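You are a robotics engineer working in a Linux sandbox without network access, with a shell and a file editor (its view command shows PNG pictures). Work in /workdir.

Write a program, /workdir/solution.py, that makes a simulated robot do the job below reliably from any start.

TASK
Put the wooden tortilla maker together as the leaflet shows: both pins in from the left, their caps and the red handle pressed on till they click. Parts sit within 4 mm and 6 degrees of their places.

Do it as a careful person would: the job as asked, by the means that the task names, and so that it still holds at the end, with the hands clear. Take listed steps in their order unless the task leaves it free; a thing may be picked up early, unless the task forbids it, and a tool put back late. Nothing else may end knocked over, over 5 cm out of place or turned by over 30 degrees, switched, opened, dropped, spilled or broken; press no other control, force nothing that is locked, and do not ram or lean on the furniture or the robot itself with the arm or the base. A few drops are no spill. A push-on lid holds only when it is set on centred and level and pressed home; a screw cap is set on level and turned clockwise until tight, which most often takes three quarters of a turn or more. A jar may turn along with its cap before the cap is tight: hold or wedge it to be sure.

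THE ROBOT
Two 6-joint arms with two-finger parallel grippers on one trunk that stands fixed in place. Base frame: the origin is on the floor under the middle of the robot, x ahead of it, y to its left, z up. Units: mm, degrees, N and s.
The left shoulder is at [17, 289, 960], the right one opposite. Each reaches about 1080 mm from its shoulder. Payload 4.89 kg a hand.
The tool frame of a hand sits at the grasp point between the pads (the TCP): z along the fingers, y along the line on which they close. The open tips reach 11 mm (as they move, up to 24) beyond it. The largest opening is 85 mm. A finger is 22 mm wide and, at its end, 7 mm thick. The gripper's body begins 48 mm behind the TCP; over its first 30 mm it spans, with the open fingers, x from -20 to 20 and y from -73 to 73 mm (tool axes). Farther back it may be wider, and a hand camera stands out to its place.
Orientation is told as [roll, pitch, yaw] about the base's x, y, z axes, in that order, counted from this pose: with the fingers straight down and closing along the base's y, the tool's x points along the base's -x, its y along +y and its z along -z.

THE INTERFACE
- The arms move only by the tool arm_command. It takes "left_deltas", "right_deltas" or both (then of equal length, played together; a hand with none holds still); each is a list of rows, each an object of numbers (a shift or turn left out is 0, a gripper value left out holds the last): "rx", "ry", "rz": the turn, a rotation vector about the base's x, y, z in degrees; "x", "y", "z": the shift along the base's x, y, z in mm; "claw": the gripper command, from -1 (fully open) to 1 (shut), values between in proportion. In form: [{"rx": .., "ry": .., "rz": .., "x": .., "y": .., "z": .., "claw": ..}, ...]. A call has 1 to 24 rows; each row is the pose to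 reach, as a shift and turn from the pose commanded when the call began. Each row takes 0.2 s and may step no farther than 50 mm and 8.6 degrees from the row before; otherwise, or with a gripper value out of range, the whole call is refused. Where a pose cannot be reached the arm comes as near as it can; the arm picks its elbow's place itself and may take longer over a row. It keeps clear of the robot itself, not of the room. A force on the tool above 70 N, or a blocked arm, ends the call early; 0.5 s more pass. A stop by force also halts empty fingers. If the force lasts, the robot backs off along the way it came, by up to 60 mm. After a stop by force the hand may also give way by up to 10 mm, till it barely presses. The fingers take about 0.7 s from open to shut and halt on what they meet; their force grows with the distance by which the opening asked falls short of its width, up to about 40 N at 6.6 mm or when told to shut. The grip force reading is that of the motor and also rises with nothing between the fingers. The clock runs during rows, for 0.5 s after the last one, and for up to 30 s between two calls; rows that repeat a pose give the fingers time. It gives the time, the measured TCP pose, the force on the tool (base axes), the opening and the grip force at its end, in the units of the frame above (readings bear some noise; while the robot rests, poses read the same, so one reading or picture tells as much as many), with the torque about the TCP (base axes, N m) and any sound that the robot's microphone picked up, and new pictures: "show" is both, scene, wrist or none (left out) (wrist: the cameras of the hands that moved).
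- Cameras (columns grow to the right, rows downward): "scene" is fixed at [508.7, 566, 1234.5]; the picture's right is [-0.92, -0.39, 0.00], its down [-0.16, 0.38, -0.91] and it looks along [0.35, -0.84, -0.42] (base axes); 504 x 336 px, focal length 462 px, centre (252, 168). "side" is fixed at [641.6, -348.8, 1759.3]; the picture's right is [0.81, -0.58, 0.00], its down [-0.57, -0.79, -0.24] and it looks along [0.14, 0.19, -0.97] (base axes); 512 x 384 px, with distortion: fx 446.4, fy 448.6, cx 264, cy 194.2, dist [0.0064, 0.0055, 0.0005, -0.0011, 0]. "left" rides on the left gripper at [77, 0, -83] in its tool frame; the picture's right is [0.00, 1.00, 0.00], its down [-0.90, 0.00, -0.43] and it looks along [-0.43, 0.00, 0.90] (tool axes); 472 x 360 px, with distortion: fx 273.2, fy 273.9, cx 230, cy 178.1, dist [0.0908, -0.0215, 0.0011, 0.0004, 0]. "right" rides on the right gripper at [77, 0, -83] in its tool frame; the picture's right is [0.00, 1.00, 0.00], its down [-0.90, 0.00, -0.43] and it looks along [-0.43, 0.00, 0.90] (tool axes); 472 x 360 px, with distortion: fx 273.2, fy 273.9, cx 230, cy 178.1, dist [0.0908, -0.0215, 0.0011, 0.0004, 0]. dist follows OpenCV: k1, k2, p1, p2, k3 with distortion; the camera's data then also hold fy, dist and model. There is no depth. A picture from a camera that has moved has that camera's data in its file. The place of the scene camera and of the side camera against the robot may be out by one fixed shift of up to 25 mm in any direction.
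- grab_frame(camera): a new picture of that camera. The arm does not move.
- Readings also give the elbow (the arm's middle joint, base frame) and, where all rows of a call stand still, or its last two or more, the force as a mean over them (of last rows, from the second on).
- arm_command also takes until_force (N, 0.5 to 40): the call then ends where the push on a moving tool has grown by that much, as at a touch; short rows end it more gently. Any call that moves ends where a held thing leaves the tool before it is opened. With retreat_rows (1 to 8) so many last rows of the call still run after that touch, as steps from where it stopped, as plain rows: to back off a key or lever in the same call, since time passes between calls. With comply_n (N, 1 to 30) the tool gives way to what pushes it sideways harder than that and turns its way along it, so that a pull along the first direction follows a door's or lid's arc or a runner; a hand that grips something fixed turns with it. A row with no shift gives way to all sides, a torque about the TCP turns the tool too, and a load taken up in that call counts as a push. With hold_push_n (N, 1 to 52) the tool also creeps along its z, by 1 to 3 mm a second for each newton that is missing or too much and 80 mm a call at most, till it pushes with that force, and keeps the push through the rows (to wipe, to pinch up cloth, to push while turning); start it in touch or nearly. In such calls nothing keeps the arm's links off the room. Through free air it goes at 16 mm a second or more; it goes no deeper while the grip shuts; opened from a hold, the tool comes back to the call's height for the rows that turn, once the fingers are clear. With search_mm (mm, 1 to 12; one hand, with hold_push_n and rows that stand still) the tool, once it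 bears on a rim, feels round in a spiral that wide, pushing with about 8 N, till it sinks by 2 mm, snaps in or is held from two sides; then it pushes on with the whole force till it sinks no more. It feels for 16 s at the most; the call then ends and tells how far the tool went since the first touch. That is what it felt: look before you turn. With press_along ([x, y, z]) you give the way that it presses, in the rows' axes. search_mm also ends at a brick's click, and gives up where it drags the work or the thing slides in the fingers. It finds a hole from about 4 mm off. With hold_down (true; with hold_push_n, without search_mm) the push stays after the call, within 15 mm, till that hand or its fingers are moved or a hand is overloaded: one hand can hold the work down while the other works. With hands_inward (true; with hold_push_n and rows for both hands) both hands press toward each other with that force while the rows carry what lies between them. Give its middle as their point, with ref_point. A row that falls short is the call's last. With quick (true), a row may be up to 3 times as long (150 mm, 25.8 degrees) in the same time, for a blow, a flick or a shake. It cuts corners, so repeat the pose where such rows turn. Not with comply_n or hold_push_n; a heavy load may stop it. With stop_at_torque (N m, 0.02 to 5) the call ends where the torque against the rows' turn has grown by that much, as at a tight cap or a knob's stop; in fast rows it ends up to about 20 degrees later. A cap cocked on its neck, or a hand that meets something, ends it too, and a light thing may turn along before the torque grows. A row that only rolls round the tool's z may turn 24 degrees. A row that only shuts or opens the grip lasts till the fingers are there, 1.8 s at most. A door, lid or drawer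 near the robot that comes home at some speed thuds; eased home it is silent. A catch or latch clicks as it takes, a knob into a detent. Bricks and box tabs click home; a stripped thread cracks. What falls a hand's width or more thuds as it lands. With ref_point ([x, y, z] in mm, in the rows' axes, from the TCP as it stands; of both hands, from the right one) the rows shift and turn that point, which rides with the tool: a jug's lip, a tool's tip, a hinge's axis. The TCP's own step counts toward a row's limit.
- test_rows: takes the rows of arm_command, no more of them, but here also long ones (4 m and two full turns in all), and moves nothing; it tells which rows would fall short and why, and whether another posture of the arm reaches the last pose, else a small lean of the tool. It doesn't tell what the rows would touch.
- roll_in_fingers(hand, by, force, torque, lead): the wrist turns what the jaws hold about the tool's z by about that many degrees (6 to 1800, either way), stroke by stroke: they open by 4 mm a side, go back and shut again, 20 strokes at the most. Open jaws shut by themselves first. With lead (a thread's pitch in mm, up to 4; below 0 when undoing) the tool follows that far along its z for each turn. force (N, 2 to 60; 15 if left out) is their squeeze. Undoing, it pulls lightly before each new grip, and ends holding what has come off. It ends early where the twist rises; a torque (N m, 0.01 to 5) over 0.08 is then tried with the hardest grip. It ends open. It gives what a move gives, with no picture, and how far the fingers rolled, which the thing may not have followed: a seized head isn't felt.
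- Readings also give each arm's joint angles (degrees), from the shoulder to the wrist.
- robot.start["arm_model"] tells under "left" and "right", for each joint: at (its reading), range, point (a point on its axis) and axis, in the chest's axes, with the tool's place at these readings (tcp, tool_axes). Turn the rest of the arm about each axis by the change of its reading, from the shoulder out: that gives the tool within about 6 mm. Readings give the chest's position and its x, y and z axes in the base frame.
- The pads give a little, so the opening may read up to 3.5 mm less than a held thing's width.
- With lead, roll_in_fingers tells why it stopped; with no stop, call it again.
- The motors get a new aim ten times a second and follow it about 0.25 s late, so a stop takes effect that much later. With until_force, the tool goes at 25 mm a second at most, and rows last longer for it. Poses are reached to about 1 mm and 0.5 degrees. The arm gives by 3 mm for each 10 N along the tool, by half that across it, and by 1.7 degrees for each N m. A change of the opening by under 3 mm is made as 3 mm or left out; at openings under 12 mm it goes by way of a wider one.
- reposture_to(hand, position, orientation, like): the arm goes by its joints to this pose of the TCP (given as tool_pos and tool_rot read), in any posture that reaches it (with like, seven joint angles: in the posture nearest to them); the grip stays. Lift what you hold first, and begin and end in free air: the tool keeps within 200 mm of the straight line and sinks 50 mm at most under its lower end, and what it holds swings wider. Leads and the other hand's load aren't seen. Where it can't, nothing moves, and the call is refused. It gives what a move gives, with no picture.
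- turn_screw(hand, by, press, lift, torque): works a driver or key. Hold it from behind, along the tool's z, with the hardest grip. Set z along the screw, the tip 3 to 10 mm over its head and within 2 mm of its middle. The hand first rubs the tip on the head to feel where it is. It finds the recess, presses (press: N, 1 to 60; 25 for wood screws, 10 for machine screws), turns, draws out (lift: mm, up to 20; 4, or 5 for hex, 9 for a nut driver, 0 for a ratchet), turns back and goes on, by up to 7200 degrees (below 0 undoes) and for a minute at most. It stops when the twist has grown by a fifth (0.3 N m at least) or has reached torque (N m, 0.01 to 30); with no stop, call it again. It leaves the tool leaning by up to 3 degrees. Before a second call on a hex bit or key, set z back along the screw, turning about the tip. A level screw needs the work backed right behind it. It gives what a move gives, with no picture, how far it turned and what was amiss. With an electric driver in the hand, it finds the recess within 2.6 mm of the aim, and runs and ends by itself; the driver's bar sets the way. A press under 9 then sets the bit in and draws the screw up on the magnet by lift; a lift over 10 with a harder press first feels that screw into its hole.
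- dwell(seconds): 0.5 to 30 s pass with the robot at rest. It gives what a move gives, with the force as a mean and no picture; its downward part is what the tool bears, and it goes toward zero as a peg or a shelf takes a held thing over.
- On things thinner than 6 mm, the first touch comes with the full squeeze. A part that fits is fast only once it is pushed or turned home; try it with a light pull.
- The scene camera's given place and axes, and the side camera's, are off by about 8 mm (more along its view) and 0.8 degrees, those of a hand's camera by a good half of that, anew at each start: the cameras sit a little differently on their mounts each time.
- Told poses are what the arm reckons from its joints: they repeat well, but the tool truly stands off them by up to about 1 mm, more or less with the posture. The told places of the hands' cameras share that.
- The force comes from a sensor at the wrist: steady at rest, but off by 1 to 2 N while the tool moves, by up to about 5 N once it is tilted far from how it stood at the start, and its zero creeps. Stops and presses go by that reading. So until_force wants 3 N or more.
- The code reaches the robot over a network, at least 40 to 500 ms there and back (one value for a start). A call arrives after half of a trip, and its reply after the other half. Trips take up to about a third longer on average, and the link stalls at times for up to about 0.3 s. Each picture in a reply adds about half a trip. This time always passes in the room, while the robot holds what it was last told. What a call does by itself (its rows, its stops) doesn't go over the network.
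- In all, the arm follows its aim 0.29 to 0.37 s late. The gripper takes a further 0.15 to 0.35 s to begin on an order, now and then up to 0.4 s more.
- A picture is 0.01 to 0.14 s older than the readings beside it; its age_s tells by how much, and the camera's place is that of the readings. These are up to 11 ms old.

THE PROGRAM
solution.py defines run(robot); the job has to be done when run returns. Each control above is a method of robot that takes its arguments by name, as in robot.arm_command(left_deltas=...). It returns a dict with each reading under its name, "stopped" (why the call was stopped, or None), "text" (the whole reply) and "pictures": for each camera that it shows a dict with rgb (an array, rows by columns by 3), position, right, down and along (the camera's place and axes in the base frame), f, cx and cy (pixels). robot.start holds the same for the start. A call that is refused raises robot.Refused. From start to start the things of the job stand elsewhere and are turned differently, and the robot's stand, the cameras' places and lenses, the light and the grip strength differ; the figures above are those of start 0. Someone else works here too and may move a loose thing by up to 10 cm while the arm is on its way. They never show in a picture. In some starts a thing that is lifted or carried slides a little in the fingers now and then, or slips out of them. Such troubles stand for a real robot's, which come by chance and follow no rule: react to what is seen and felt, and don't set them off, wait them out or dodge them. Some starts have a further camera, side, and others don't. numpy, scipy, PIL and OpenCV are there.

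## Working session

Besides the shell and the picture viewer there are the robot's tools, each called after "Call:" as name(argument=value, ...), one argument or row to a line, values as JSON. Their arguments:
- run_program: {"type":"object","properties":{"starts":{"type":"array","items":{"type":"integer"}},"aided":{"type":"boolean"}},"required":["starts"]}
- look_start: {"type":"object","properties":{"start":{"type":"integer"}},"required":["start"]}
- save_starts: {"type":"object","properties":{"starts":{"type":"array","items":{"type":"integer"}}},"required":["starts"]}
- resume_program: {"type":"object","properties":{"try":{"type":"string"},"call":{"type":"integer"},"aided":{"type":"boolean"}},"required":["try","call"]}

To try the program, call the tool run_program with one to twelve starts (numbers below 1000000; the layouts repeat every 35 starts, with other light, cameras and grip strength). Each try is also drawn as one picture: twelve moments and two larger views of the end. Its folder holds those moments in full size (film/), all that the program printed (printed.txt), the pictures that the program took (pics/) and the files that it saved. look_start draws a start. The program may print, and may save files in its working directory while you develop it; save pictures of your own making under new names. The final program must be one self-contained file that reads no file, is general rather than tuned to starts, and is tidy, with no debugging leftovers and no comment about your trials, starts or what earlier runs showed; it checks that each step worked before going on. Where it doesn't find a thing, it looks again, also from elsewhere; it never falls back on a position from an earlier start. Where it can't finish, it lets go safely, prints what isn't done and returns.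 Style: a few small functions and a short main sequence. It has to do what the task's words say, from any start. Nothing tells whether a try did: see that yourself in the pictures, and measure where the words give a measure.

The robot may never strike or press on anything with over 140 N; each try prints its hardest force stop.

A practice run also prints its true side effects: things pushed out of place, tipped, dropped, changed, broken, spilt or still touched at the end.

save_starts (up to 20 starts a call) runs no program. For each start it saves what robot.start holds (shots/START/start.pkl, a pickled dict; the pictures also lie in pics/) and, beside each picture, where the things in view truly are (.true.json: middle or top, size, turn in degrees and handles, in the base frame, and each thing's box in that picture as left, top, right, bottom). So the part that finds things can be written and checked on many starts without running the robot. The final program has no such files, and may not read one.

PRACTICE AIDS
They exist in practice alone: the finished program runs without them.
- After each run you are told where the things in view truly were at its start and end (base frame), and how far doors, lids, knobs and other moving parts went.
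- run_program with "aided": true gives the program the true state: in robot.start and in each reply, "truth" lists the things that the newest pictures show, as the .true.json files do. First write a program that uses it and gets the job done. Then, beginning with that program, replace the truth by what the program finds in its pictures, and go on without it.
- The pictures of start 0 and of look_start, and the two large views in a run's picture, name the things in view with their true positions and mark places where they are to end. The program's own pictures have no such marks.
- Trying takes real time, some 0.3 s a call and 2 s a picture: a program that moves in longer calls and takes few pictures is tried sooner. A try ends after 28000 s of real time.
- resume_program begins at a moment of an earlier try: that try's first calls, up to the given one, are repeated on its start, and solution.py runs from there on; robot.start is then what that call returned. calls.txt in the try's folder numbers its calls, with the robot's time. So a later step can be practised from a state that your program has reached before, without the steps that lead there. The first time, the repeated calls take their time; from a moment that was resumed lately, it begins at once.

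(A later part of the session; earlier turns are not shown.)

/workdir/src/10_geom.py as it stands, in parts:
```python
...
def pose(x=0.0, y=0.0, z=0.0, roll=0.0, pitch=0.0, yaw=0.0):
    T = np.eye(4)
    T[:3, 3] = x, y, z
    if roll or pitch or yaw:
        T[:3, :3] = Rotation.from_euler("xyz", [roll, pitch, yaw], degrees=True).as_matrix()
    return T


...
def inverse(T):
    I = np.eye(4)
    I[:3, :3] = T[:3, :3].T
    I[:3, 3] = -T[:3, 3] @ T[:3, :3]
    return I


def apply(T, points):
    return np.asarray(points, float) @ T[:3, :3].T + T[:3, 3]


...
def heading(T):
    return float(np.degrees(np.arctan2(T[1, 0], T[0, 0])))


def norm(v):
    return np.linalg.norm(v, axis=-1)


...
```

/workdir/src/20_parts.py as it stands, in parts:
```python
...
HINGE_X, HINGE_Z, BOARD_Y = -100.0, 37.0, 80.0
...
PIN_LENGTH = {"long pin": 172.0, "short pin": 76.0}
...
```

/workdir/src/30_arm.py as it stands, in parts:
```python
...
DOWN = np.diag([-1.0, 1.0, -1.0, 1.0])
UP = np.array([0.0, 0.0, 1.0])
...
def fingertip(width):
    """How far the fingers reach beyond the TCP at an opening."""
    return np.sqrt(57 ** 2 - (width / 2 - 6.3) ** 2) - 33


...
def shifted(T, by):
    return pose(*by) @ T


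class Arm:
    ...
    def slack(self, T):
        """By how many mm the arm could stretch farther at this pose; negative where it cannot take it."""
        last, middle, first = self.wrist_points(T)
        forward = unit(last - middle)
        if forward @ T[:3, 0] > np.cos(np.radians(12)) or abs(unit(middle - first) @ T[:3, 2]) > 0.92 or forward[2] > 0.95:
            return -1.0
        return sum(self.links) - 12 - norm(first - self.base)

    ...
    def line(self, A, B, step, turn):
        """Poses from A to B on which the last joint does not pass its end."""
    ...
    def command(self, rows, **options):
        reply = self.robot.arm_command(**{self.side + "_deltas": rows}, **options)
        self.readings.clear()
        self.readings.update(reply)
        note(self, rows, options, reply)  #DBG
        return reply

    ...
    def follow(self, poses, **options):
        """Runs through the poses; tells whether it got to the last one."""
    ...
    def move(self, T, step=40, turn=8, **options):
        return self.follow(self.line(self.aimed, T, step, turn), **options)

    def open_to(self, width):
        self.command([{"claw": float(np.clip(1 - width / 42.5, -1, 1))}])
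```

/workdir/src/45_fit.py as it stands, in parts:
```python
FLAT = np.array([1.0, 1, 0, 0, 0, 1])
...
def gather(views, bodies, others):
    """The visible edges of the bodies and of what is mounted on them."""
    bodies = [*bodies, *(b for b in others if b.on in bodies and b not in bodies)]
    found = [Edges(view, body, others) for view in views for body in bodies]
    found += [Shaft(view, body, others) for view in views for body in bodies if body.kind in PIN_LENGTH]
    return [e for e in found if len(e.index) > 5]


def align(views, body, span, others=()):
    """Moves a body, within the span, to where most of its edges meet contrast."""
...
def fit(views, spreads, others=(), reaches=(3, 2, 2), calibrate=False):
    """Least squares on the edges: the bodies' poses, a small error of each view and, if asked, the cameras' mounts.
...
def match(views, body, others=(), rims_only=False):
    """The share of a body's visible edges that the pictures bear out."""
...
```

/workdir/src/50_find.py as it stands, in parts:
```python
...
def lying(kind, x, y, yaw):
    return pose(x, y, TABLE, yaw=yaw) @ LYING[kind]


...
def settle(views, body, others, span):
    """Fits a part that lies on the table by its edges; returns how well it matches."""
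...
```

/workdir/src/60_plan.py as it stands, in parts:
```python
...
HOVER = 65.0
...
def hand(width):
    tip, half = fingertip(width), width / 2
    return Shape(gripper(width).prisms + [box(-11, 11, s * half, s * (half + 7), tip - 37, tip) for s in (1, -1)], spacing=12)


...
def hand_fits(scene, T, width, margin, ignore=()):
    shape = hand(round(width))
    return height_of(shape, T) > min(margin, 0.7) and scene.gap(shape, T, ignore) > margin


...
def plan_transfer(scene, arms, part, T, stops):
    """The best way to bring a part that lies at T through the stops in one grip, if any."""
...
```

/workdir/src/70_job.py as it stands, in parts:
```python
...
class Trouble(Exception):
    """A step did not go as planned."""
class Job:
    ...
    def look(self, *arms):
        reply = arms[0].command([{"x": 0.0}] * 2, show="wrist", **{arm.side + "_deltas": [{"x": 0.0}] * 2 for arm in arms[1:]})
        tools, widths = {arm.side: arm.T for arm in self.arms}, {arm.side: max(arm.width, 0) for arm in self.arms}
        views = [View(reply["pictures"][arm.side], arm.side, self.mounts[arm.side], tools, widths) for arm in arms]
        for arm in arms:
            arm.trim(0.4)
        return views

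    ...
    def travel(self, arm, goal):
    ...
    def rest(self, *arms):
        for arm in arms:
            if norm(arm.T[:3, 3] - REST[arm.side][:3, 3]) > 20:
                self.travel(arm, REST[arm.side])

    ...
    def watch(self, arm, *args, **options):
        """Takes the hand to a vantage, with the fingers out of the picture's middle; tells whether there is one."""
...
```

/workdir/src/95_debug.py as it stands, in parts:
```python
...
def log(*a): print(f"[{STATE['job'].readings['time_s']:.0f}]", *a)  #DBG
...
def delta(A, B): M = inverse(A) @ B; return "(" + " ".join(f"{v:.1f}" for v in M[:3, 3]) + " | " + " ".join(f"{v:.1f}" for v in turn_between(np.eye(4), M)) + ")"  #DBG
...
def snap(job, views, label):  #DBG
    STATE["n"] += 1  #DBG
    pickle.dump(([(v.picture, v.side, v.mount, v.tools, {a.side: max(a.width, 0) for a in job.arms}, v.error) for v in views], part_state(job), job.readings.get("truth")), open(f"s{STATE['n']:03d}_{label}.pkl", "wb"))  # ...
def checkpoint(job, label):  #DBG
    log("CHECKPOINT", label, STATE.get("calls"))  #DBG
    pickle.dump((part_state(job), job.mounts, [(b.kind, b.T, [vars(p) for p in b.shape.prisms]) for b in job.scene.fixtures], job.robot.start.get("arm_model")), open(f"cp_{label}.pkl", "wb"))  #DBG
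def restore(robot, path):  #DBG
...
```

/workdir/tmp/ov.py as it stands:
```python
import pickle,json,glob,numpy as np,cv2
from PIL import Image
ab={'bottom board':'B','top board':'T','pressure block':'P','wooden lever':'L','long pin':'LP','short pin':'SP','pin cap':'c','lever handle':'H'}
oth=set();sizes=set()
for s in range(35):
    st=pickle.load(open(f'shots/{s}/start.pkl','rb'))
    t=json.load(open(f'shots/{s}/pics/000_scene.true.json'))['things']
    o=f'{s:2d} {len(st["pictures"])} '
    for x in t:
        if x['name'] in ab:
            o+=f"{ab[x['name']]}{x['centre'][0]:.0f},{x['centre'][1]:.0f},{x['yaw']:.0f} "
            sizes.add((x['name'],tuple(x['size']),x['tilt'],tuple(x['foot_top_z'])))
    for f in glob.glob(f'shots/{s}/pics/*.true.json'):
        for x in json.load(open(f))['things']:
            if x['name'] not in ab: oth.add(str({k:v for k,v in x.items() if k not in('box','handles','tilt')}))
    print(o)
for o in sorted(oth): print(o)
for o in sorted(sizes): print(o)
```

```bash
cd /workdir && cat src/60_plan.py src/70_job.py src/80_steps.py src/90_main.py src/95_debug.py build.sh tmp/m1.py
```

```text
# ---------------------------------------------------------------- choosing grips and ways

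# For each kind of part: the point between the pads, the jaws' turn, the width, the room under that point, a cost.
GRIP_POINTS = {
    "bottom board": [((FORK_X, 0, 68), 0, 64, 16, 0)],
    "top board": [((125, 0, 28), 90, 16, 7.5, 0), ((80, 0, 28), 0, 68, 7.5, 15), ((125, 20, 28), 90, 16, 7.5, 25), ((125, -20, 28), 90, 16, 7.5, 25)],
    "block": [((0, y, 13), 90, 28, 9, abs(y)) for y in (0, 20, -20)],
    "lever": [((x, 0, 0), 0, 24, 8, abs(x + 75) / 3) for x in (-75, -100, -50, -130, -160)],
    "long pin": [((x, 0, 0), 0, 8, 4.5, abs(x - 90) / 2) for x in (90, 70, 105, 45, 20)],
    "short pin": [((x, 0, 0), 0, 8, room, x - 15 + 5 * (6 - room)) for x in (15, 35) for room in (6, 3)],
    "cap": [((-4.5, 0, 0), 0, 18, room, 5 * (7.5 - room)) for room in (7.5, 4.5)],
    "handle": [((x, 0, 0), 0, 28, 11, abs(x + 10)) for x in (-10, -22, 5, 18)],
}
BEST_TILT = {"cap": 10, "handle": 20}
ROUND = ("long pin", "short pin", "cap", "handle")
HOVER = 65.0
BONE_RADII = np.repeat([65, 70, 80, 75, 50], 5)

Grip = collections.namedtuple("Grip", "T width cost")
Plan = collections.namedtuple("Plan", "arm grip opening taken put")


@functools.lru_cache(None)
def grips(kind):
    found = []
    for (point, jaws, width, room, cost), flip, tilt in itertools.product(GRIP_POINTS[kind], (0, 180), range(-40, 41, 10)):
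        bite = (room - 11 * abs(np.sin(np.radians(tilt)))) / np.cos(np.radians(tilt))
        T = pose(*point, 0, -tilt, jaws) @ pose(yaw=flip) @ DOWN @ pose(z=bite - fingertip(width))
        found.append(Grip(T, width, cost + abs(tilt - BEST_TILT.get(kind, 0)) ** 1.5 / 4 + (flip / 6 if kind in ROUND else 0)))
    return sorted(found, key=lambda grip: grip.cost)


@functools.lru_cache(None)
def symmetries(kind):
    """The turns under which a part stays the same, the smallest first."""
    if kind in ROUND:
        return [pose(roll=roll) for roll in sorted(range(-35, 36, 7), key=abs)]
    return [pose(), pose(yaw=180)] if kind == "block" else [pose()]


@functools.lru_cache(None)
def hand(width):
    tip, half = fingertip(width), width / 2
    return Shape(gripper(width).prisms + [box(-11, 11, s * half, s * (half + 7), tip - 37, tip) for s in (1, -1)], spacing=12)


def height_of(shape, T):
    return apply(T, shape.corners)[:, 2].min() - TABLE


def hand_fits(scene, T, width, margin, ignore=()):
    shape = hand(round(width))
    return height_of(shape, T) > min(margin, 0.7) and scene.gap(shape, T, ignore) > margin


def hands_apart(arm, T, width, other, U, other_width, margin):
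    bones = (norm(arm.bones(T)[:, None] - other.bones(U)) - BONE_RADII[:, None] - BONE_RADII).min()
    return bones > margin and gap_between(hand(round(width)), T, hand(round(other_width)), U) > margin


def way_to_take(scene, arm, part, T, grip):
    """The turn and the opening with which the hand gets at a part that lies at T, if any."""
    for turn in symmetries(part.kind)[:7]:
        tool = T @ turn @ grip.T
        if min(arm.slack(tool), arm.slack(shifted(tool, 30 * UP))) > 3:
            for room, margin in ((22, 5), (14, 3), (8, 1.5)):
                opening = min(85, grip.width + room)
                if all(hand_fits(scene, tool @ pose(z=-back), opening, margin, [part]) for back in (0, 20, HOVER)):
                    return turn, opening
    return None


def way_to_put(scene, arm, part, stops, grip):
    """The turn with which the hand can lead a part through the stops and let go at the last, if any."""
    for turn in symmetries(part.kind):
        tools = [T @ turn @ grip.T for T in stops]
        if all(arm.slack(tool) > 6 for tool in tools) and all(hand_fits(scene, tool, min(85, grip.width + 8), 1, [part]) for tool in tools):
            return turn
    return None


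def plan_transfer(scene, arms, part, T, stops):
    """The best way to bring a part that lies at T through the stops in one grip, if any."""
    best, least = None, np.inf
    for grip, arm in itertools.product(grips(part.kind), arms):
        if grip.cost >= least:
            break
        put = way_to_put(scene, arm, part, stops, grip)
        take = None if put is None else way_to_take(scene, arm, part, T, grip)
        if take:
            slack = min(arm.slack(T @ take[0] @ grip.T), arm.slack(stops[-1] @ put @ grip.T))
            cost = grip.cost + 60 * abs(take[0][1, 2]) + 10 * abs(put[1, 2]) + (min(85, grip.width + 22) - take[1]) + 100 / (slack + 20)
            if cost < least:
                best, least = Plan(arm, grip, take[1], take[0], put), cost
    return best


# ---------------------------------------------------------------- the robot at work

REST = {"left": pose(540, 330, 1050) @ DOWN, "right": pose(540, -540, 1050) @ DOWN}
SURVEY = {
    "right": [(790, -150, 1000, 0, 30), (640, -330, 1030, -12, 0), (860, -330, 990, 5, -30), (860, -520, 990, 0, 25), (640, -560, 1030, -12, -20)],
    "left": [(620, -110, 1030, -12, -25), (790, 10, 1000, -5, -40), (660, 100, 1030, -8, 20)],
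}


class Trouble(Exception):
    """A step did not go as planned."""


class Job:
    """Both arms, their cameras and the scene."""

    def __init__(self, robot):
        self.robot, self.readings, self.scene = robot, dict(robot.start), Scene()
        self.left, self.right = self.arms = [Arm(robot, side, self.readings) for side in ("left", "right")]
        self.mounts = {arm.side: np.zeros(6) for arm in self.arms}

    def other(self, arm):
        return self.right if arm is self.left else self.left

    def load(self, arm):
        return next((part for part in self.scene.parts if part.hand == arm.side), None)

    def look(self, *arms):
        reply = arms[0].command([{"x": 0.0}] * 2, show="wrist", **{arm.side + "_deltas": [{"x": 0.0}] * 2 for arm in arms[1:]})
        tools, widths = {arm.side: arm.T for arm in self.arms}, {arm.side: max(arm.width, 0) for arm in self.arms}
        views = [View(reply["pictures"][arm.side], arm.side, self.mounts[arm.side], tools, widths) for arm in arms]
        for arm in arms:
            arm.trim(0.4)
        return views

    def is_free(self, arm, T, margin):
        """Whether the hand and its load would be clear of everything at a pose."""
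        other, load = self.other(arm), self.load(arm)
        if load and (height_of(load.shape, T @ load.T) < margin or self.scene.gap(load.shape, T @ load.T) < margin):
            return False
        return hand_fits(self.scene, T, arm.width, margin) and hands_apart(arm, T, arm.width, other, other.T, other.width, margin / 2)

    def routes(self, arm, goal):
        """Ways to a pose: straight, then over ever higher arches, which also swing away from the other arm."""
        start, away = arm.aimed, unit((arm.base - self.other(arm).base) * [0, 1, 0])
        yield arm.line(start, goal, 30, 8)
        for swing, rise in itertools.product((0, 120), (15, 40, 70, 110, 160)):
            level = min(max(start[2, 3], goal[2, 3]) + rise, TABLE + 320)
            over = [shifted(T, (level - T[2, 3]) * UP) for T in (start, goal)]
            corners = [start, over[0], *(shifted(T, swing * away) for T in over if swing), over[1], goal]
            path = [T for A, B in zip(corners, corners[1:]) for T in arm.line(A, B, 30, 8)]
            yield [shifted(T, 1.2 * min(arm.slack(T) - 1, 0) * unit((T[:3, 3] - arm.base) * [1, 1, 0])) for T in path[:-1]] + [goal]

    def travel(self, arm, goal):
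        for path in self.routes(arm, goal):
            steps = [T for A, B in zip([arm.T] + path, path) for T in arm.line(A, B, 12, 4)]
            near_end = [min(norm(T[:3, 3] - end[:3, 3]) for end in (arm.T, goal)) for T in steps]
            if all(self.is_free(arm, T, min(12, d / 4 - 1)) for T, d in zip(steps, near_end) if d > 1):
                if not arm.follow(path):
                    raise Trouble(f"the {arm.side} arm was stopped on its way")
                return
        raise Trouble(f"the {arm.side} arm has no free way")

    def rest(self, *arms):
        for arm in arms:
            if norm(arm.T[:3, 3] - REST[arm.side][:3, 3]) > 20:
                self.travel(arm, REST[arm.side])

    def overview(self, shift=(0, 0, 0)):
        """Pictures of the whole table."""
        views = []
        for arm in (self.right, self.left):
            self.rest(self.other(arm))
            for x, y, z, pitch, yaw in SURVEY[arm.side]:
                self.travel(arm, shifted(pose(x, y, z, 0, pitch, yaw) @ DOWN, shift))
                if arm.width < 80:
                    arm.open_to(85)
                views += self.look(arm)
        return views

    def survey(self):
        """Finds all the parts; what is missed is looked for again from other places."""
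        for shift in ((0, 0, 0), (-40, 50, -40), (-20, -50, -60)):
            views = self.overview(shift)
            if (self.scene.fixtures or self.scene.map_room(views)) and not self.scene.find_all(views):
                return
        raise Trouble("not all parts are to be seen")

    def vantage(self, arm, point, yaw, spread, tilt, least, avoid=()):
        """A pose from which the hand's camera sees a point, looking about along the yaw and at about that tilt."""
        other = self.other(arm)
        options = itertools.product(np.linspace(-spread, spread, 9), (40, 30, 20, 10), (0, 35, 70, 120), (0, 50, -50))
        for turn, lean, back, aside in sorted(options, key=lambda o: abs(o[0]) + 1.5 * abs(o[1] - tilt) + o[2] / 2 + abs(o[3]) / 4):
            T = pose(*point, 0, -lean, yaw + turn) @ DOWN @ pose(0, aside, -least - back)
            if arm.slack(T) < 3 or not all(hands_apart(arm, T, 85, other, U, other.width + 10, 20) for U in (other.T, *avoid)):
                continue
            eye = apply(T, CAMERA)
            screens = [(hand(round(other.width)), other.T)] + [(b.shape, b.world()) for b in self.scene.bodies if not b.hand]
            target = point + 22 * unit(eye - point)
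            if hand_fits(self.scene, T, 85, 20) and not any(s.hides(apply(inverse(U), [target]), apply(inverse(U), eye))[0] for s, U in screens):
                log("vantage", arm.side, turn, lean, back, aside)  #DBG
                return T
        return None

    def watch(self, arm, *args, **options):
        """Takes the hand to a vantage, with the fingers out of the picture's middle; tells whether there is one."""
        T = self.vantage(arm, *args, **options)
        if T is not None:
            self.travel(arm, T)
            if arm.width < 80:
                arm.open_to(85)
        return T is not None


# ---------------------------------------------------------------- handling

HELD = np.array([1.5, 0.2, 0.8, 0.4, 1.2, 0.4])


def take(job, part, plan):
    """Checks from just above that the part is still in its place, and grips it."""
    arm, scene, before = plan.arm, job.scene, part.T
    job.travel(arm, part.T @ plan.taken @ plan.grip.T @ pose(0.25 * part.shape.radius, 0, -HOVER))
    if arm.width < 60:
        arm.open_to(85)
    views = job.look(arm)
    quality = settle(views, part, scene.bodies, 5)
    log("hover", part.kind, round(quality, 2), delta(before, part.T))  #DBG
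    snap(job, views, "hover")  #DBG
    if quality < 0.2 or apart(part, before, part.T) > 9:
        raise Trouble(f"the {part.kind} is no longer where it was")
    T = part.T @ plan.taken @ plan.grip.T
    arm.open_to(plan.opening)
    if not (arm.move(T @ pose(z=-28), step=20) and arm.move(T, step=4, until_force=6)):
        raise Trouble(f"the fingers met something at the {part.kind}")
    arm.open_to(0)
    log("gripped", arm.width, arm.force, job.readings[arm.side + "_grip_force"], delta(T, arm.T))  #DBG
    if not -5 < arm.width - plan.grip.width < 2.5:
        raise Trouble(f"the fingers missed the {part.kind}")
    part.hand, part.T = arm.side, shifted(inverse(plan.grip.T), (inverse(arm.T) @ T)[:3, 3] * [1, 0, 1])


def apart(part, A, B):
    return norm(apply(A, part.shape.corners) - apply(B, part.shape.corners)).max()


def let_go(job, arm, part, on=None):
    T = arm.T @ part.T
    arm.open_to(min(85, arm.width + 14))
    part.hand, part.on, part.T = None, on, inverse(on.T) @ T if on else lying(part.kind, *T[:2, 3], heading(T))
    arm.move(arm.T @ pose(z=-45), step=12)


def aim(job, arm, part, goal, eyes):
    """Brings a held part to a pose on the bottom board, by looking at both."""
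    scene = job.scene
    for _ in range(4):
        views = job.look(*eyes)
        was = part.T, scene.base.T  #DBG
        align(views, scene.base, FLAT * [4, 4, 0, 0, 0, 2], scene.bodies)
        align(views, part, HELD * 2, scene.bodies)
        fit(views, {part: HELD, scene.base: FLAT}, scene.bodies)
        miss = apart(part, arm.T @ part.T, scene.base.T @ goal)
        log("aim", part.kind, round(miss, 2), "held", delta(pose(z=16), part.T @ inverse(was[0]) @ pose(z=16)), "base", delta(was[1], scene.base.T), "match", np.array([match([v], b, scene.bodies) for b in (part, scene.base) for v in views]), views[-1].error[:3], "tip", apply(inverse(scene.base.T) @ arm.T @ part.T, [PIN_LENGTH.get(part.kind, 0), 0, 0]))  #DBG
        snap(job, views, "aim")  #DBG
        if miss < 1:
            return
        arm.move(scene.base.T @ goal @ inverse(part.T), step=4, turn=2)


def lead(job, arm, part, stops, force):
    """Leads a held part slowly through poses on the bottom board; returns how far it ends from the last."""
    tools = [arm.T] + [job.scene.base.T @ T @ inverse(part.T) for T in stops]
    arm.follow([T for A, B in zip(tools, tools[1:]) for T in arm.line(A, B, 2.5, 1) + [B]], until_force=force)
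    log("lead", delta(job.scene.base.T @ stops[-1], arm.T @ part.T), arm.force)  #DBG
    return norm(arm.T[:3, 3] - tools[-1][:3, 3])


def fetch(job, part, stops, arms):
    """Takes a part to the first of its stops on the bottom board; returns the arm and the stops as the part will pass them."""
    scene = job.scene
    plan = plan_transfer(scene, arms, part, part.T, [scene.base.T @ T for T in stops])
    if not plan:
        raise Trouble(f"there is no way to take the {part.kind}")
    log("plan", part.kind, plan.arm.side, delta(pose(), plan.grip.T @ DOWN), plan.opening, delta(pose(), plan.taken), delta(pose(), plan.put))  #DBG
    job.rest(job.other(plan.arm))
    take(job, part, plan)
    stops = [T @ plan.put for T in stops]
    job.travel(plan.arm, scene.base.T @ stops[0] @ inverse(part.T))
    return plan.arm, stops


def witnesses(job, arm, point, yaw=0):
    base, other = job.scene.base, job.other(arm)
    return [arm, other] if job.watch(other, apply(base.T, point), heading(base.T) + yaw, 70, 30, 110, avoid=[shifted(arm.T, -25 * UP)]) else [arm]


def lay_on(job, part, seat, way, sight):
    """Lowers a part onto its seat."""
    arm, stops = fetch(job, part, [shifted(seat, by) for by in way] + [seat], job.arms)
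    eyes = witnesses(job, arm, sight)
    aim(job, arm, part, stops[0], eyes)
    lead(job, arm, part, stops[:-1] + [shifted(stops[-1], -1.0 * UP)], 5)
    let_go(job, arm, part, job.scene.base)
    part.T = seat
    check(job, part, eyes)


def check(job, part, eyes):
    scene, seat = job.scene, part.T
    views = job.look(*eyes)
    fit(views, {scene.base: FLAT, part: np.ones(6)}, scene.bodies)
    log("check", part.kind, delta(seat, part.T), round(match(views, part, scene.bodies), 2))  #DBG
    snap(job, views, "check")  #DBG


def start_pin(job, pin, seat, arms):
    length = PIN_LENGTH[pin.kind]
    arm, stops = fetch(job, pin, [seat @ pose(-length - 6), seat @ pose(45 - length)], arms)
    eyes = witnesses(job, arm, seat[:3, 3])
    aim(job, arm, pin, stops[0], eyes)
    depth = length - inverse(pin.T)[0, 3] - 18
    for d in (8, 30, depth):
        lead(job, arm, pin, [stops[0]] * (d == 8) + [stops[0] @ pose(6 + d)], 4)
    let_go(job, arm, pin, job.scene.base)
    check(job, pin, eyes)


def pushing(contact, tilt, roll, flip=0):
    """The pose in which the shut fingers bear on a point, to push along that frame's x."""
    lean = pose(roll=roll) @ pose(pitch=-tilt)
    return contact @ pose(-4.5) @ lean @ DOWN @ pose(6.5, 0, 4.5 - fingertip(0), yaw=flip)


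def run(robot):
    job = STATE["job"] = Job(robot)
    job.survey()
    checkpoint(job, "survey")
    base, top, lever, handle, block, cap1, cap2, long_pin, short_pin = job.scene.parts
    lay_on(job, top, pose(HINGE_X, 0, 25), [(-12, 0, 31), (0, 0, 21)], (HINGE_X, 0, 45))
    checkpoint(job, "top")
    start_pin(job, long_pin, pose(HINGE_X, BOARD_Y, HINGE_Z, yaw=-90), job.arms)
    checkpoint(job, "pin")


import pickle, time, os  #DBG
np.set_printoptions(precision=2, suppress=True, linewidth=200)  #DBG
STATE = {"n": 0, "job": None}  #DBG
def log(*a): print(f"[{STATE['job'].readings['time_s']:.0f}]", *a)  #DBG
def vlog(*a): pass  #DBG
def truth_error(p): return "" if p.T is None else (p.T[:2, 3].round(), round(heading(p.T)))  #DBG
def delta(A, B): M = inverse(A) @ B; return "(" + " ".join(f"{v:.1f}" for v in M[:3, 3]) + " | " + " ".join(f"{v:.1f}" for v in turn_between(np.eye(4), M)) + ")"  #DBG
def sounds(job): return [l for l in job.readings["text"].split("\n") if not l.startswith(("left_", "right_", "time_s", "chest", "left joints", "right joints", "truth"))]  #DBG
def keep_views(job, views): pass  #DBG
def part_state(job): return [(p.kind, p.T, p.hand, p.on is not None) for p in job.scene.parts]  #DBG
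def snap(job, views, label):  #DBG
    STATE["n"] += 1  #DBG
    pickle.dump(([(v.picture, v.side, v.mount, v.tools, {a.side: max(a.width, 0) for a in job.arms}, v.error) for v in views], part_state(job), job.readings.get("truth")), open(f"s{STATE['n']:03d}_{label}.pkl", "wb"))  #DBG
def checkpoint(job, label):  #DBG
    log("CHECKPOINT", label, STATE.get("calls"))  #DBG
    pickle.dump((part_state(job), job.mounts, [(b.kind, b.T, [vars(p) for p in b.shape.prisms]) for b in job.scene.fixtures], job.robot.start.get("arm_model")), open(f"cp_{label}.pkl", "wb"))  #DBG
def restore(robot, path):  #DBG
    parts, mounts, fixtures, model = pickle.load(open(path, "rb"))  #DBG
    robot.start["arm_model"] = model  #DBG
    job = STATE["job"] = Job(robot); job.mounts = mounts  #DBG
    for p, (k, T, h, on) in zip(job.scene.parts, parts): p.T, p.hand, p.on = T, h, job.scene.base if on else None  #DBG
    for k, T, ps in fixtures:  #DBG
        prisms = [Prism.__new__(Prism) for _ in ps]  #DBG
        for p, v in zip(prisms, ps): vars(p).update(v)  #DBG
        job.scene.fixtures.append(Body(k, T, shape=Shape(prisms, spacing=15)))  #DBG
    return job  #DBG
def note(arm, rows, options, reply):  #DBG
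    STATE["calls"] = STATE.get("calls", 0) + 1  #DBG
    extra = sounds(STATE["job"])  #DBG
    if extra or reply["stopped"]: log("  !", arm.side, [e.replace("the force on the tool changed by as much as was asked; the commanded pose now lies on the row's line, as far along as the tool got", "UF") for e in extra], [k for k in reply if not k.startswith(("left", "right", "chest", "time", "text", "stopped", "pict", "truth"))])  #DBG
#!/bin/bash
# ./build.sh [main file] : debug build;  ./build.sh final : stripped build
cd /workdir
if [ "$1" = final ]; then cat src/[1-8]*.py src/90_main.py | grep -v '#DBG$' > solution.py
else cat src/[1-8]*.py ${1:-src/90_main.py} src/95_debug.py > solution.py; fi
python3 -c "import ast;ast.parse(open('/workdir/solution.py').read())" && wc -l solution.py

def run(robot):
    job = restore(robot, "/workdir/runs/012_start0/cp_top.pkl")
    base, top, lever, handle, block, cap1, cap2, pin, short_pin = job.scene.parts
    #lay_on(job, top, pose(HINGE_X, 0, 25), [(-12, 0, 31), (0, 0, 21)], (HINGE_X, 0, 45))
    checkpoint(job, "top")
    seat = pose(HINGE_X, BOARD_Y, HINGE_Z, yaw=-90)
    arm, stops = fetch(job, pin, [seat @ pose(-172 - 6), seat @ pose(45 - 172)], [job.left])
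    eyes = witnesses(job, arm, seat[:3, 3])
    checkpoint(job, "standoff")
    for off in [(0, 0), (1, 0), (0, 1), (0, -1), (-1.7, 0), (0, 1.7), (0, -1.7), (2.5, 0), (0, 3.5)]:
        goal = shifted(stops[0], (off[0], 0, off[1]))
        log("OFFSET", off)
        aim(job, arm, pin, goal, eyes)
        lead(job, arm, pin, [goal, goal @ pose(14)], 3)
        lead(job, arm, pin, [goal], 10)
    aim(job, arm, pin, stops[0], eyes)
    for d in (8, 30, 62):
        lead(job, arm, pin, [stops[0] @ pose(6 + d)], 8)
    let_go(job, arm, pin, job.scene.base)
    check(job, pin, eyes)
    checkpoint(job, "pin")
```

View /workdir/start0/pics/000_side.png

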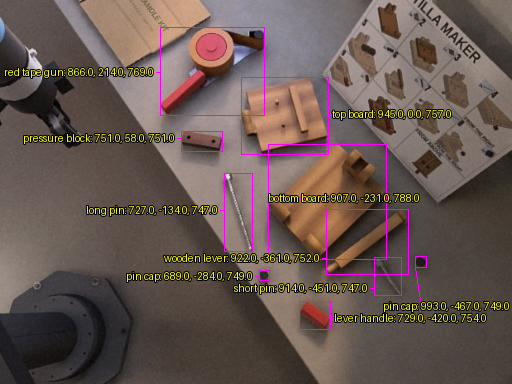

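```bash
cd /workdir && cut -c1-330 runs/013_start0/printed.txt | head -60; cat runs/012_start0/calls.txt | sed -n 25,45p | cut -c1-150; cat dev.py; cat sn.py; python3 tmp/ov.py | head -36
```

```text
[91] CHECKPOINT top None
[91] plan long pin left (90.0 0.0 19.5 | 0.0 0.0 0.0) 30 (0.0 0.0 0.0 | 0.0 0.0 0.0) (0.0 0.0 0.0 | 7.0 0.0 0.0)
[101] hover long pin 0.55 (0.8 0.0 0.0 | 0.0 0.0 -0.7)
[108] gripped 8.1 [-0.11  0.29  0.45] 39.8 (-0.2 0.1 0.1 | -0.1 0.4 0.1)
[111] vantage right 17.5 40 0 0
[115] CHECKPOINT standoff 9
[115] OFFSET (0, 0)
[116] aim long pin 5.09 held (0.8 -0.4 -1.3 | -0.0 1.6 -0.0) base (-0.4 0.1 0.0 | 0.0 0.0 0.4) match [0.59 0.35 0.39 0.66] [-0.04  0.01 -0.  ] tip [-99.34  87.45  35.63]
[119] aim long pin 5.82 held (-0.2 -0.1 1.3 | 0.1 -2.3 0.3) base (-0.0 0.2 0.0 | 0.0 0.0 -0.0) match [0.66 0.56 0.49 0.65] [-0.01  0.   -0.06] tip [-101.34   85.25   38.97]
[122] aim long pin 5.43 held (-0.2 0.0 -1.2 | 0.0 2.1 -0.2) base (-0.1 -0.0 0.0 | 0.0 0.0 0.0) match [0.58 0.31 0.42 0.64] [-0.02 -0.   -0.02] tip [-99.55  86.07  35.02]
[125] aim long pin 5.19 held (-0.2 -0.0 0.9 | 0.3 -2.1 -0.0) base (0.2 -0.1 0.0 | 0.0 0.0 -0.1) match [0.65 0.56 0.42 0.66] [-0.05  0.07 -0.06] tip [-100.59   85.54   38.91]
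[129]   ! left ['stopped in row 7 (left hand): UF'] []
[129] lead (-7.7 0.4 -0.3 | 0.3 0.0 -0.1) [ 0.5  0.1 -0.7]
[131] lead (-0.0 0.7 0.3 | 0.3 0.0 -0.1) [ 0.5 -0.1 -0.7]
[131] OFFSET (1, 0)
[132] aim long pin 12.36 held (0.7 0.1 -0.9 | 0.2 1.8 -0.1) base (-1.5 0.2 0.9 | 0.0 0.0 -0.1) match [0.59 0.4  0.12 0.23] [-0.06 -0.47  0.39] tip [-94.54  83.28  32.24]
[136] aim long pin 270.05 held (2.2 0.1 0.3 | -0.2 1.7 0.2) base (-3.2 1.9 12.6 | 0.0 0.0 0.2) match [0.57 0.46 0.   0.07] [-0.18 -0.15 -0.05] tip [-5.15  4.06  0.08]
[140]   ! left ['left hand out of reach, approached as far as the arm can: row 13 (row 13: the arm would meet the other arm; short by 6.0 mm and 2.0 degrees)'] []
Traceback (most recent call last):
  File "solution.py", line 1160, in run
    aim(job, arm, pin, goal, eyes)
    ~~~^^^^^^^^^^^^^^^^^^^^^^^^^^^
  File "solution.py", line 1078, in aim
    log("aim", part.kind, round(miss, 2), "held", delta(pose(z=16), part.T @ inverse(was[0]) @ pose(z=16)), "base", delta(was[1], scene.base.T), "match", np.array([match([v], b, scene.bodies) for b in (part, scene.base) for v in views]), views[-1].error[:3], "tip", apply(inverse(scene.base.T) @ arm.T @ part.T, [PIN_LENGTH.get(pa
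                                                                                                                    ~~~~~^^^^^^^^^^^^^^^^^^^^^^
  File "solution.py", line 1177, in delta
    def delta(A, B): M = inverse(A) @ B; return "(" + " ".join(f"{v:.1f}" for v in M[:3, 3]) + " | " + " ".join(f"{v:.1f}" for v in turn_between(np.eye(4), M)) + ")"  #DBG
                                                                                                                                    ~~~~~~~~~~~~^^^^^^^^^^^^^^
  File "solution.py", line 40, in turn_between
    return Rotation.from_matrix(B[:3, :3] @ A[:3, :3].T).as_rotvec(degrees=True)
           ~~~~~~~~~~~~~~~~~~~~^^^^^^^^^^^^^^^^^^^^^^^^^
  File "scipy/spatial/transform/_rotation.pyx", line 1143, in scipy.spatial.transform._rotation.Rotation.from_matrix
ValueError: Non-positive determinant (left-handed or null coordinate frame) in rotation matrix 0: [[0. 0. 0.]
 [0. 0. 0.]
 [0. 0. 0.]].
25 68.3 s arm_command
26 72.7 s arm_command
27 77.6 s arm_command
28 78.8 s arm_command
29 80.3 s arm_command
30 81.6 s arm_command
31 86.8 s arm_command
32 88.3 s arm_command
33 90.0 s arm_command
34 91.3 s arm_command
35 95.9 s arm_command
36 99.4 s arm_command
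37 100.7 s arm_command
import glob,pickle,sys,time,json
for _f in sorted(glob.glob('/workdir/src/[1-8]*.py')): exec(compile(open(_f).read(),_f,'exec'))
NAMES={'bottom board':'bottom board','top board':'top board','pressure block':'block','wooden lever':'lever','long pin':'long pin','short pin':'short pin','pin cap':'cap','lever handle':'handle'}
def true_bodies(things):
    out=[]
    for t in things:
        k=NAMES.get(t['name'])
        if not k: continue
        x,y,z=t['centre'];w=t['yaw']
        if k=='bottom board':T=pose(x,y,740,yaw=w+90)
        elif k=='top board':T=pose(x,y,740,yaw=w+90)@pose(-82.5)
        elif k=='block':T=pose(x,y,740,yaw=w+90)
        elif k=='lever':T=pose(x,y,752,yaw=w+90)@pose(100)
        elif k=='long pin':T=pose(x,y,746.7,0,1.7,w+180)@pose(-79)
        elif k=='short pin':T=pose(x,y,747,0,3.8,w+180)@pose(-31)
        else:T=pose(x,y,z,yaw=w-90)
        out.append(Body(k,T))
    return out
def load_survey(d):
    M={'left':np.zeros(6),'right':np.zeros(6)};V=[]
    for s,p,r,t in pickle.load(open(d+'/survey.pkl','rb')):
        V.append(View(p,s,M[s],{a:pose(*r[a+'_tool_pos'],*r[a+'_tool_rot'])@DOWN for a in M},{a:r[a+'_gripper_width'] for a in M}))
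    n=int(d.split('start')[1])
    return V,true_bodies(json.load(open(f'/workdir/shots/{n%35}/pics/000_scene.true.json'))['things'])
def overlay(v,bodies,sc=2,others=None):
    o=cv2.resize(v.picture['rgb'],None,fx=sc,fy=sc,interpolation=cv2.INTER_CUBIC)
    for b in bodies:
        e=Edges(v,b,bodies if others is None else others)
        for p in v.project(apply(v.place_of(b),b.shape.points[e.index])):
            cv2.circle(o,tuple(np.round((p+.5)*sc-.5).astype(int)),int(sc>2),(0,255,255),-1)
    return o
def tile(ims,cols,f='/workdir/tmp/a.png'):
    h=max(i.shape[0] for i in ims);w=max(i.shape[1] for i in ims);W=np.zeros((-(-len(ims)//cols)*h,cols*w,3),np.uint8)
    for k,i in enumerate(ims):
        if i.ndim==2:i=np.dstack([i]*3)
        W[k//cols*h:k//cols*h+i.shape[0],k%cols*w:k%cols*w+i.shape[1]]=np.clip(i,0,255)
    cv2.imwrite(f,W[...,::-1])
def log(*a):
    if VERB: print(*a)
VERB=False
def err(b,B):
    t=min((t for t in B if t.kind==b.kind),key=lambda t:norm(t.T[:3,3]-b.T[:3,3]))
    d=apply(b.T,b.shape.middle)-apply(t.T,t.shape.middle);a=wrap(heading(b.T)-heading(t.T))
    if b.kind in('block','cap','handle'):a=wrap(2*a)/2
    return f'{d[0]:.1f},{d[1]:.1f},{a:.0f}'
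vlog=log
def truth_error(p):return ''
def survey(n):
    V,B=load_survey(f'/workdir/runs/007_start{n}')
    st=pickle.load(open(f'/workdir/shots/{n}/start.pkl','rb'))
    for v in V:
        s=v.side;C=inverse(pose(*st[s+'_tool_pos'],*st[s+'_tool_rot'])@DOWN)@View(st['pictures'][s],s,0,{},{}).told;v.tools[s]=v.told@inverse(C)
    return V,B
np.set_printoptions(precision=2, suppress=True, linewidth=200)
def delta(A, B): M = inverse(A) @ B; return "(" + " ".join(f"{v:.1f}" for v in M[:3, 3]) + " | " + " ".join(f"{v:.1f}" for v in turn_between(np.eye(4), M)) + ")"
def load_snap(f):
    vs,ps,tr=pickle.load(open(f,'rb'));V=[]
    for p,s,m,t,w,e in vs:
        v=View(p,s,m,t,w);v.error=e;V.append(v)
    P=[Body(k,T,h) for k,T,h,on in ps]
    for b,p in zip(P,ps): b.on=P[0] if p[3] else None
    return V,[p for p in P if p.T is not None],tr
# sn.py scale cols files... : overlays of snapshots -> tmp/a.png   (scale<0: no overlay)
exec(open('/workdir/dev.py').read())
sc=float(sys.argv[1]);ims=[]
for f in sys.argv[3:]:
    V,P,_=load_snap(f)
    ims+=[overlay(v,P if sc>0 else [],abs(sc)) for v in V]
tile(ims,int(sys.argv[2]))
 0 4 B907,-231,-82 T945,0,-111 P751,58,-45 L922,-361,-90 LP727,-134,73 SP914,-451,87 c689,-284,159 c993,-467,-175 H729,-420,-163 
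 1 4 B935,-229,-86 T936,-1,-173 P751,-33,-12 L908,-352,-92 LP718,-200,103 SP936,-474,122 c689,-322,-175 c853,-477,-163 H746,-418,-174 
 2 4 B931,-197,-97 T984,-1,91 P807,-2,2 L881,-346,-97 LP751,-130,91 SP960,-451,128 c730,-355,144 c832,-421,-162 H730,-462,158 
 3 4 B945,-212,-101 T986,-5,89 P782,6,-102 L891,-380,-88 LP757,-188,103 SP1060,-391,51 c722,-337,162 c952,-483,-179 H696,-427,159 
 4 4 B924,-231,-98 T985,-3,165 P785,-42,-162 L949,-361,-90 LP681,-106,90 SP942,-493,62 c728,-419,-173 c793,-456,146 H872,-512,172 
 5 4 B819,-270,-87 T902,-54,-171 P708,-49,176 L845,-387,-90 LP662,-219,95 SP993,-496,70 c705,-399,179 c799,-466,-176 H838,-582,155 
 6 4 B893,-232,-82 T964,-6,-83 P813,-21,83 L921,-363,-92 LP733,-207,84 SP963,-488,79 c794,-408,171 c894,-409,-176 H839,-523,146 
 7 4 B893,-211,-76 T1011,8,180 P741,-5,32 L931,-357,-84 LP701,-179,82 SP961,-447,99 c689,-311,171 c764,-376,-173 H797,-480,172 
 8 4 B849,-210,-103 T831,13,-98 P652,63,82 L875,-362,-101 LP657,-139,77 SP906,-488,101 c677,-344,-175 c745,-470,180 H700,-411,-149 
 9 4 B907,-283,-90 T900,-71,-89 P688,-100,14 L910,-434,-88 LP766,-320,91 SP903,-528,86 c684,-335,166 c859,-564,148 H748,-530,147 
10 4 B913,-291,-88 T972,-57,-24 P735,-17,-173 L938,-415,-88 LP682,-301,92 SP988,-540,66 c738,-439,160 c881,-492,-168 H760,-526,-160 
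11 4 B842,-268,-100 T892,-63,-83 P751,-81,-85 L849,-416,-97 LP668,-239,79 SP874,-538,104 c688,-395,161 c791,-538,163 H662,-467,-153 
12 4 B913,-228,-81 T989,-11,-86 P738,29,-126 L906,-369,-91 LP745,-189,92 SP962,-488,67 c798,-409,154 c854,-410,-159 H725,-407,-147 
13 4 B890,-240,-90 T903,-16,173 P749,24,-94 L823,-369,-83 LP709,-155,76 SP929,-466,109 c682,-409,155 c742,-436,173 H744,-504,156 
14 4 B876,-245,-90 T959,-20,-109 P722,-34,144 L882,-375,-90 LP705,-190,89 SP1037,-469,89 c682,-315,155 c780,-458,154 H716,-437,162 
15 4 B906,-216,110 T929,11,-83 P724,50,146 L879,-376,-87 LP726,-171,91 SP972,-456,118 c796,-460,-167 c858,-480,-175 H812,-519,170 
16 4 B914,-249,-80 T984,-45,-96 P794,-83,79 L898,-387,-95 LP706,-209,99 SP1026,-472,108 c811,-494,132 c881,-506,-165 H727,-519,172 
17 4 B941,-215,-82 T921,2,-101 P724,53,-21 L915,-377,-92 LP780,-150,87 SP917,-464,86 c697,-232,-178 c982,-472,134 H820,-507,-158 
18 4 B896,-239,-96 T969,-34,1 P725,56,94 L897,-360,-90 LP716,-157,78 SP907,-445,94 c712,-314,-176 c965,-456,-161 H739,-480,172 
19 4 B843,-295,-88 T887,-73,95 P708,-14,81 L882,-428,-90 LP688,-261,97 SP892,-522,96 c706,-417,169 c815,-485,136 H813,-558,168 
20 4 B829,-221,-82 T841,0,110 P654,61,-91 L842,-378,-88 LP656,-209,92 SP916,-470,120 c662,-387,178 c702,-390,-159 H708,-453,-170 
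21 4 B838,-208,-92 T904,-27,-90 P748,-45,125 L814,-347,-98 LP681,-178,93 SP918,-462,74 c649,-343,175 c779,-433,-172 H733,-425,173 
22 4 B819,-231,-98 T922,4,-94 P695,28,-97 L869,-375,-92 LP652,-163,81 SP886,-497,115 c637,-357,161 c727,-461,152 H685,-413,-178 
23 4 B866,-255,-89 T864,-48,-14 P709,-109,95 L885,-412,-87 LP647,-146,92 SP959,-508,123 c707,-453,132 c870,-458,161 H797,-571,175 
24 4 B832,-220,-85 T950,5,178 P771,44,138 L889,-344,-86 LP642,-144,93 SP959,-452,59 c668,-371,178 c784,-483,-164 H728,-467,147 
25 4 B908,-240,-97 T960,-7,-73 P770,-18,78 L896,-366,-88 LP701,-136,95 SP979,-444,66 c710,-318,179 c886,-419,166 H783,-444,162 
26 4 B939,-235,90 T919,1,177 P756,33,42 L961,-363,-93 LP712,-172,91 SP942,-486,102 c821,-437,-177 c872,-494,179 H700,-438,-155 
27 4 B893,-222,-86 T872,10,4 P715,-12,54 L882,-367,-95 LP715,-184,92 SP963,-472,76 c818,-413,161 c758,-420,133 H706,-407,169 
28 4 B945,-219,-101 T957,-6,-85 P774,56,149 L941,-377,-93 LP760,-152,77 SP1033,-478,76 c735,-287,172 c861,-433,166 H766,-427,-160 
29 4 B868,-220,-96 T923,0,-89 P727,8,12 L903,-362,-98 LP698,-165,100 SP1035,-460,69 c764,-416,159 c968,-460,-162 H697,-444,-162 
30 4 B938,-272,-73 T975,-35,-99 P805,-56,177 L869,-422,-86 LP763,-265,91 SP982,-512,93 c754,-470,-172 c840,-483,130 H879,-577,-171 
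31 4 B927,-298,-91 T938,-68,-170 P760,-88,83 L859,-414,-91 LP712,-271,87 SP982,-542,105 c781,-294,133 c783,-488,151 H732,-477,170 
32 4 B911,-266,71 T973,-38,77 P783,-25,180 L968,-419,-89 LP715,-160,87 SP1037,-520,115 c689,-294,134 c962,-513,-170 H744,-456,-150 
33 4 B940,-226,-75 T932,-7,85 P723,-2,7 L897,-360,-90 LP698,-176,94 SP958,-494,102 c703,-303,160 c866,-471,-178 H776,-496,141 
34 4 B900,-218,109 T935,16,-97 P686,-14,4 L850,-363,-92 LP697,-141,110 SP923,-493,89 c663,-353,-178 c806,-419,170 H688,-448,166 
{'name': 'brown carton right bottom flap', 'centre': [696.0, 405.0, 744.0], 'moves': 'turns', 'axis': [0.0, 1.0, -0.03], 'pivot': [735.0, 405.0, 744.0], 'now': -0.0, 'shut_open': [90.0, 0.0]}
```

```bash
cd /workdir && python3 - <<'E'
import re
p='src/45_fit.py';s=open(p).read()
s=s.replace("for body in bodies if body.kind in PIN_LENGTH]\n    return","for body in bodies if body.kind in PIN_LENGTH and body.hand != view.side]\n    return")
open(p,'w').write(s)
p='src/60_plan.py';s=open(p).read()
s=s.replace("abs(x - 90) / 2) for x in (90, 70, 105, 45, 20)]","(105 - x) / 2) for x in (105, 85, 60, 25)]")
open(p,'w').write(s)
E
cat > src/80_steps.py <<'E'


# ---------------------------------------------------------------- handling

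HELD = np.array([1.0, 0.2, 0.6, 0.4, 0.8, 0.4])
SLID = np.array([8.0, 0.3, 6.0, 0.6, 10.0, 0.6])


def apart(part, A, B):
    return norm(apply(A, part.shape.corners) - apply(B, part.shape.corners)).max()


def grasp(job, part, plan):
    """Checks from just above that the part is still in its place, and grips it; returns its pose in the hand."""
    arm, scene, before = plan.arm, job.scene, part.T
    job.rest(job.other(arm))
    job.travel(arm, part.T @ plan.taken @ plan.grip.T @ pose(0.25 * part.shape.radius, 0, -HOVER))
    if arm.width < 60:
        arm.open_to(85)
    views = job.look(arm)
    quality = settle(views, part, scene.bodies, 5)
    log("hover", part.kind, round(quality, 2), delta(before, part.T))  #DBG
    snap(job, views, "hover")  #DBG
    if quality < 0.2 or apart(part, before, part.T) > 9:
        raise Trouble(f"the {part.kind} is no longer where it was")
    T = part.T @ plan.taken @ plan.grip.T
    arm.open_to(plan.opening)
    if not (arm.move(T @ pose(z=-28), step=20) and arm.move(T, step=4, until_force=6)):
        raise Trouble(f"the fingers met something at the {part.kind}")
    arm.open_to(0)
    log("gripped", arm.width, arm.force, job.readings[arm.side + "_grip_force"], delta(T, arm.T))  #DBG
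    if not -5 < arm.width - plan.grip.width < 2.5:
        raise Trouble(f"the fingers missed the {part.kind}")
    return shifted(inverse(plan.grip.T), (inverse(arm.T) @ T)[:3, 3] * [1, 0, 1])


def let_go(job, arm, part, on=None):
    T = arm.T @ part.T
    arm.open_to(min(85, arm.width + 14))
    part.hand, part.on, part.T = None, on, inverse(on.T) @ T if on else lying(part.kind, *T[:2, 3], heading(T))
    arm.move(arm.T @ pose(z=-45), step=12)


def measure(job, part, views):
    """Fits the bottom board and a held part, which may have slid in the fingers, to the pictures."""
    base, bodies, before, found = job.scene.base, job.scene.bodies, part.T, []
    was = base.T  #DBG
    align(views, base, FLAT * [5, 5, 0, 0, 0, 2.5], bodies)
    for spread, reaches, doubt in ((HELD, (3, 2, 2), 0), (SLID, (8, 5, 3, 2, 2), 0.04)):
        part.T = before
        if doubt:
            align(views, part, spread, bodies)
        fit(views, {part: spread, base: FLAT}, bodies, reaches)
        found.append((match(views, part, bodies) - doubt, part.T))
    quality, part.T = max(found, key=lambda f: f[0])
    log("measure", part.kind, *[f"{q:.2f} " + delta(pose(z=16), T @ inverse(before) @ pose(z=16)) for q, T in found], "base", delta(was, base.T), np.array([match([v], base, bodies) for v in views]))  #DBG
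    snap(job, views, "aim")  #DBG
    if match(views, base, bodies) < 0.3:
        raise Trouble("the bottom board is no longer where it was")


def aim(job, arm, part, goal, eyes):
    """Brings a held part to a pose on the bottom board, by looking at both."""
    base = job.scene.base
    for _ in range(3):
        measure(job, part, job.look(*eyes))
        miss = apart(part, arm.T @ part.T, base.T @ goal)
        log("aim", delta(base.T @ goal, arm.T @ part.T))  #DBG
        arm.move(base.T @ goal @ inverse(part.T), step=4, turn=2)
        if miss < 2:
            return


def lead(job, arm, part, stops, force, step=2.0):
    """Leads a held part slowly through poses on the bottom board; returns how far it ends from the last."""
    tools = [arm.aimed] + [job.scene.base.T @ T @ inverse(part.T) for T in stops]
    arm.follow([T for A, B in zip(tools, tools[1:]) for T in arm.line(A, B, step, 1) + [B]], until_force=force)
    log("lead", delta(job.scene.base.T @ stops[-1], arm.T @ part.T), arm.force)  #DBG
    return norm(arm.T[:3, 3] - tools[-1][:3, 3])


def fetch(job, part, stops, arms):
    """Takes a part to the first of its stops on the bottom board; returns the arm and the stops as the part will pass them."""
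    scene = job.scene
    plan = plan_transfer(scene, arms, part, part.T, [scene.base.T @ T for T in stops])
    if not plan:
        raise Trouble(f"there is no way to take the {part.kind}")
    log("plan", part.kind, plan.arm.side, delta(pose(), plan.grip.T @ DOWN), plan.opening, delta(pose(), plan.taken), delta(pose(), plan.put))  #DBG
    part.T, part.hand = grasp(job, part, plan), plan.arm.side
    stops = [T @ plan.put for T in stops]
    job.travel(plan.arm, scene.base.T @ stops[0] @ inverse(part.T))
    return plan.arm, stops


def witnesses(job, arm, point, yaw=0):
    base, other = job.scene.base, job.other(arm)
    return [arm, other] if job.watch(other, apply(base.T, point), heading(base.T) + yaw, 70, 30, 110, avoid=[shifted(arm.T, -25 * UP)]) else [arm]


def lay_on(job, part, seat, way, sight):
    """Lowers a part onto its seat."""
    arm, stops = fetch(job, part, [shifted(seat, by) for by in way] + [seat], job.arms)
    eyes = witnesses(job, arm, sight)
    aim(job, arm, part, stops[0], eyes)
    lead(job, arm, part, stops[:-1] + [shifted(stops[-1], -1.0 * UP)], 5)
    let_go(job, arm, part, job.scene.base)
    part.T = seat
    check(job, part, eyes)


def check(job, part, eyes):
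    scene, seat = job.scene, part.T
    views = job.look(*eyes)
    fit(views, {scene.base: FLAT, part: np.ones(6)}, scene.bodies)
    log("check", part.kind, delta(seat, part.T), round(match(views, part, scene.bodies), 2))  #DBG
    snap(job, views, "check")  #DBG


def way_to_push(job, arm, contacts, width):
    """The pose of the hand, against a frame on the thing, in which the fingers' sides bear on it along that frame's x."""
    for tilt, roll in sorted(itertools.product((5, 15, 25), range(-35, 36, 7)), key=lambda o: abs(o[0] - 15) + abs(o[1])):
        bearing = pose(-4.5, roll=roll) @ pose(pitch=-tilt) @ DOWN @ pose(6.5, 0, 4.5 - fingertip(width))
        if all(arm.slack(T @ bearing) > 10 for T in contacts) and hand_fits(job.scene, contacts[0] @ bearing, width, 2):
            return bearing
    raise Trouble(f"the {arm.side} hand cannot get at the pin")


def stand_by(job, arm, contact, width, travel=10):
    """Puts the fingers just before a point of the work, ready to push; returns the way in which they push."""
    contact = job.scene.base.T @ contact
    bearing = way_to_push(job, arm, [contact @ pose(-7), contact @ pose(travel)], width)
    arm.open_to(width)
    job.travel(arm, contact @ pose(-7) @ bearing @ pose(z=-30))
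    if not arm.move(contact @ pose(-7) @ bearing, step=4, until_force=6):
        raise Trouble(f"the {arm.side} hand met something")
    return contact[:3, 0]


def squeeze(job, push):
    """Moves the right hand by a shift and the left one against it."""
    right, left = ([dict(zip("xyz", map(float, share * push))) for share in (sign / 2, sign, sign, sign)] for sign in (1, -1))
    job.right.command(right, left_deltas=left)
    job.right.aimed, job.left.aimed = shifted(job.right.aimed, push), shifted(job.left.aimed, -push)
E
cat > tmp/m1.py <<'E'

def run(robot):
    job = restore(robot, "/workdir/runs/012_start0/cp_top.pkl")
    base, top, lever, handle, block, cap1, cap2, pin, short_pin = job.scene.parts
    seat = pose(HINGE_X, BOARD_Y, HINGE_Z, yaw=-90)
    arm, stops = fetch(job, pin, [seat @ pose(-172 - 6), seat @ pose(45 - 172)], [job.left])
    eyes = witnesses(job, arm, seat[:3, 3])
    checkpoint(job, "standoff")
    for off in [(0, 0), (1.3, 0), (0, 1.3), (0, -1.3), (-2, 0), (0, 2), (0, -2), (2.7, 0), (0, 3.5)]:
        goal = shifted(stops[0], (off[0], 0, off[1]))
        log("OFFSET", off)
        aim(job, arm, pin, goal, eyes)
        lead(job, arm, pin, [goal @ pose(14)], 3, 1.5)
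        lead(job, arm, pin, [goal], 10)
    aim(job, arm, pin, stops[0], eyes)
    for d in (8, 45):
        lead(job, arm, pin, [stops[0] @ pose(6 + d)], 4)
    let_go(job, arm, pin, job.scene.base)
    check(job, pin, eyes)
    checkpoint(job, "pin")
E
./build.sh tmp/m1.py
```

```text
1256 solution.py
```

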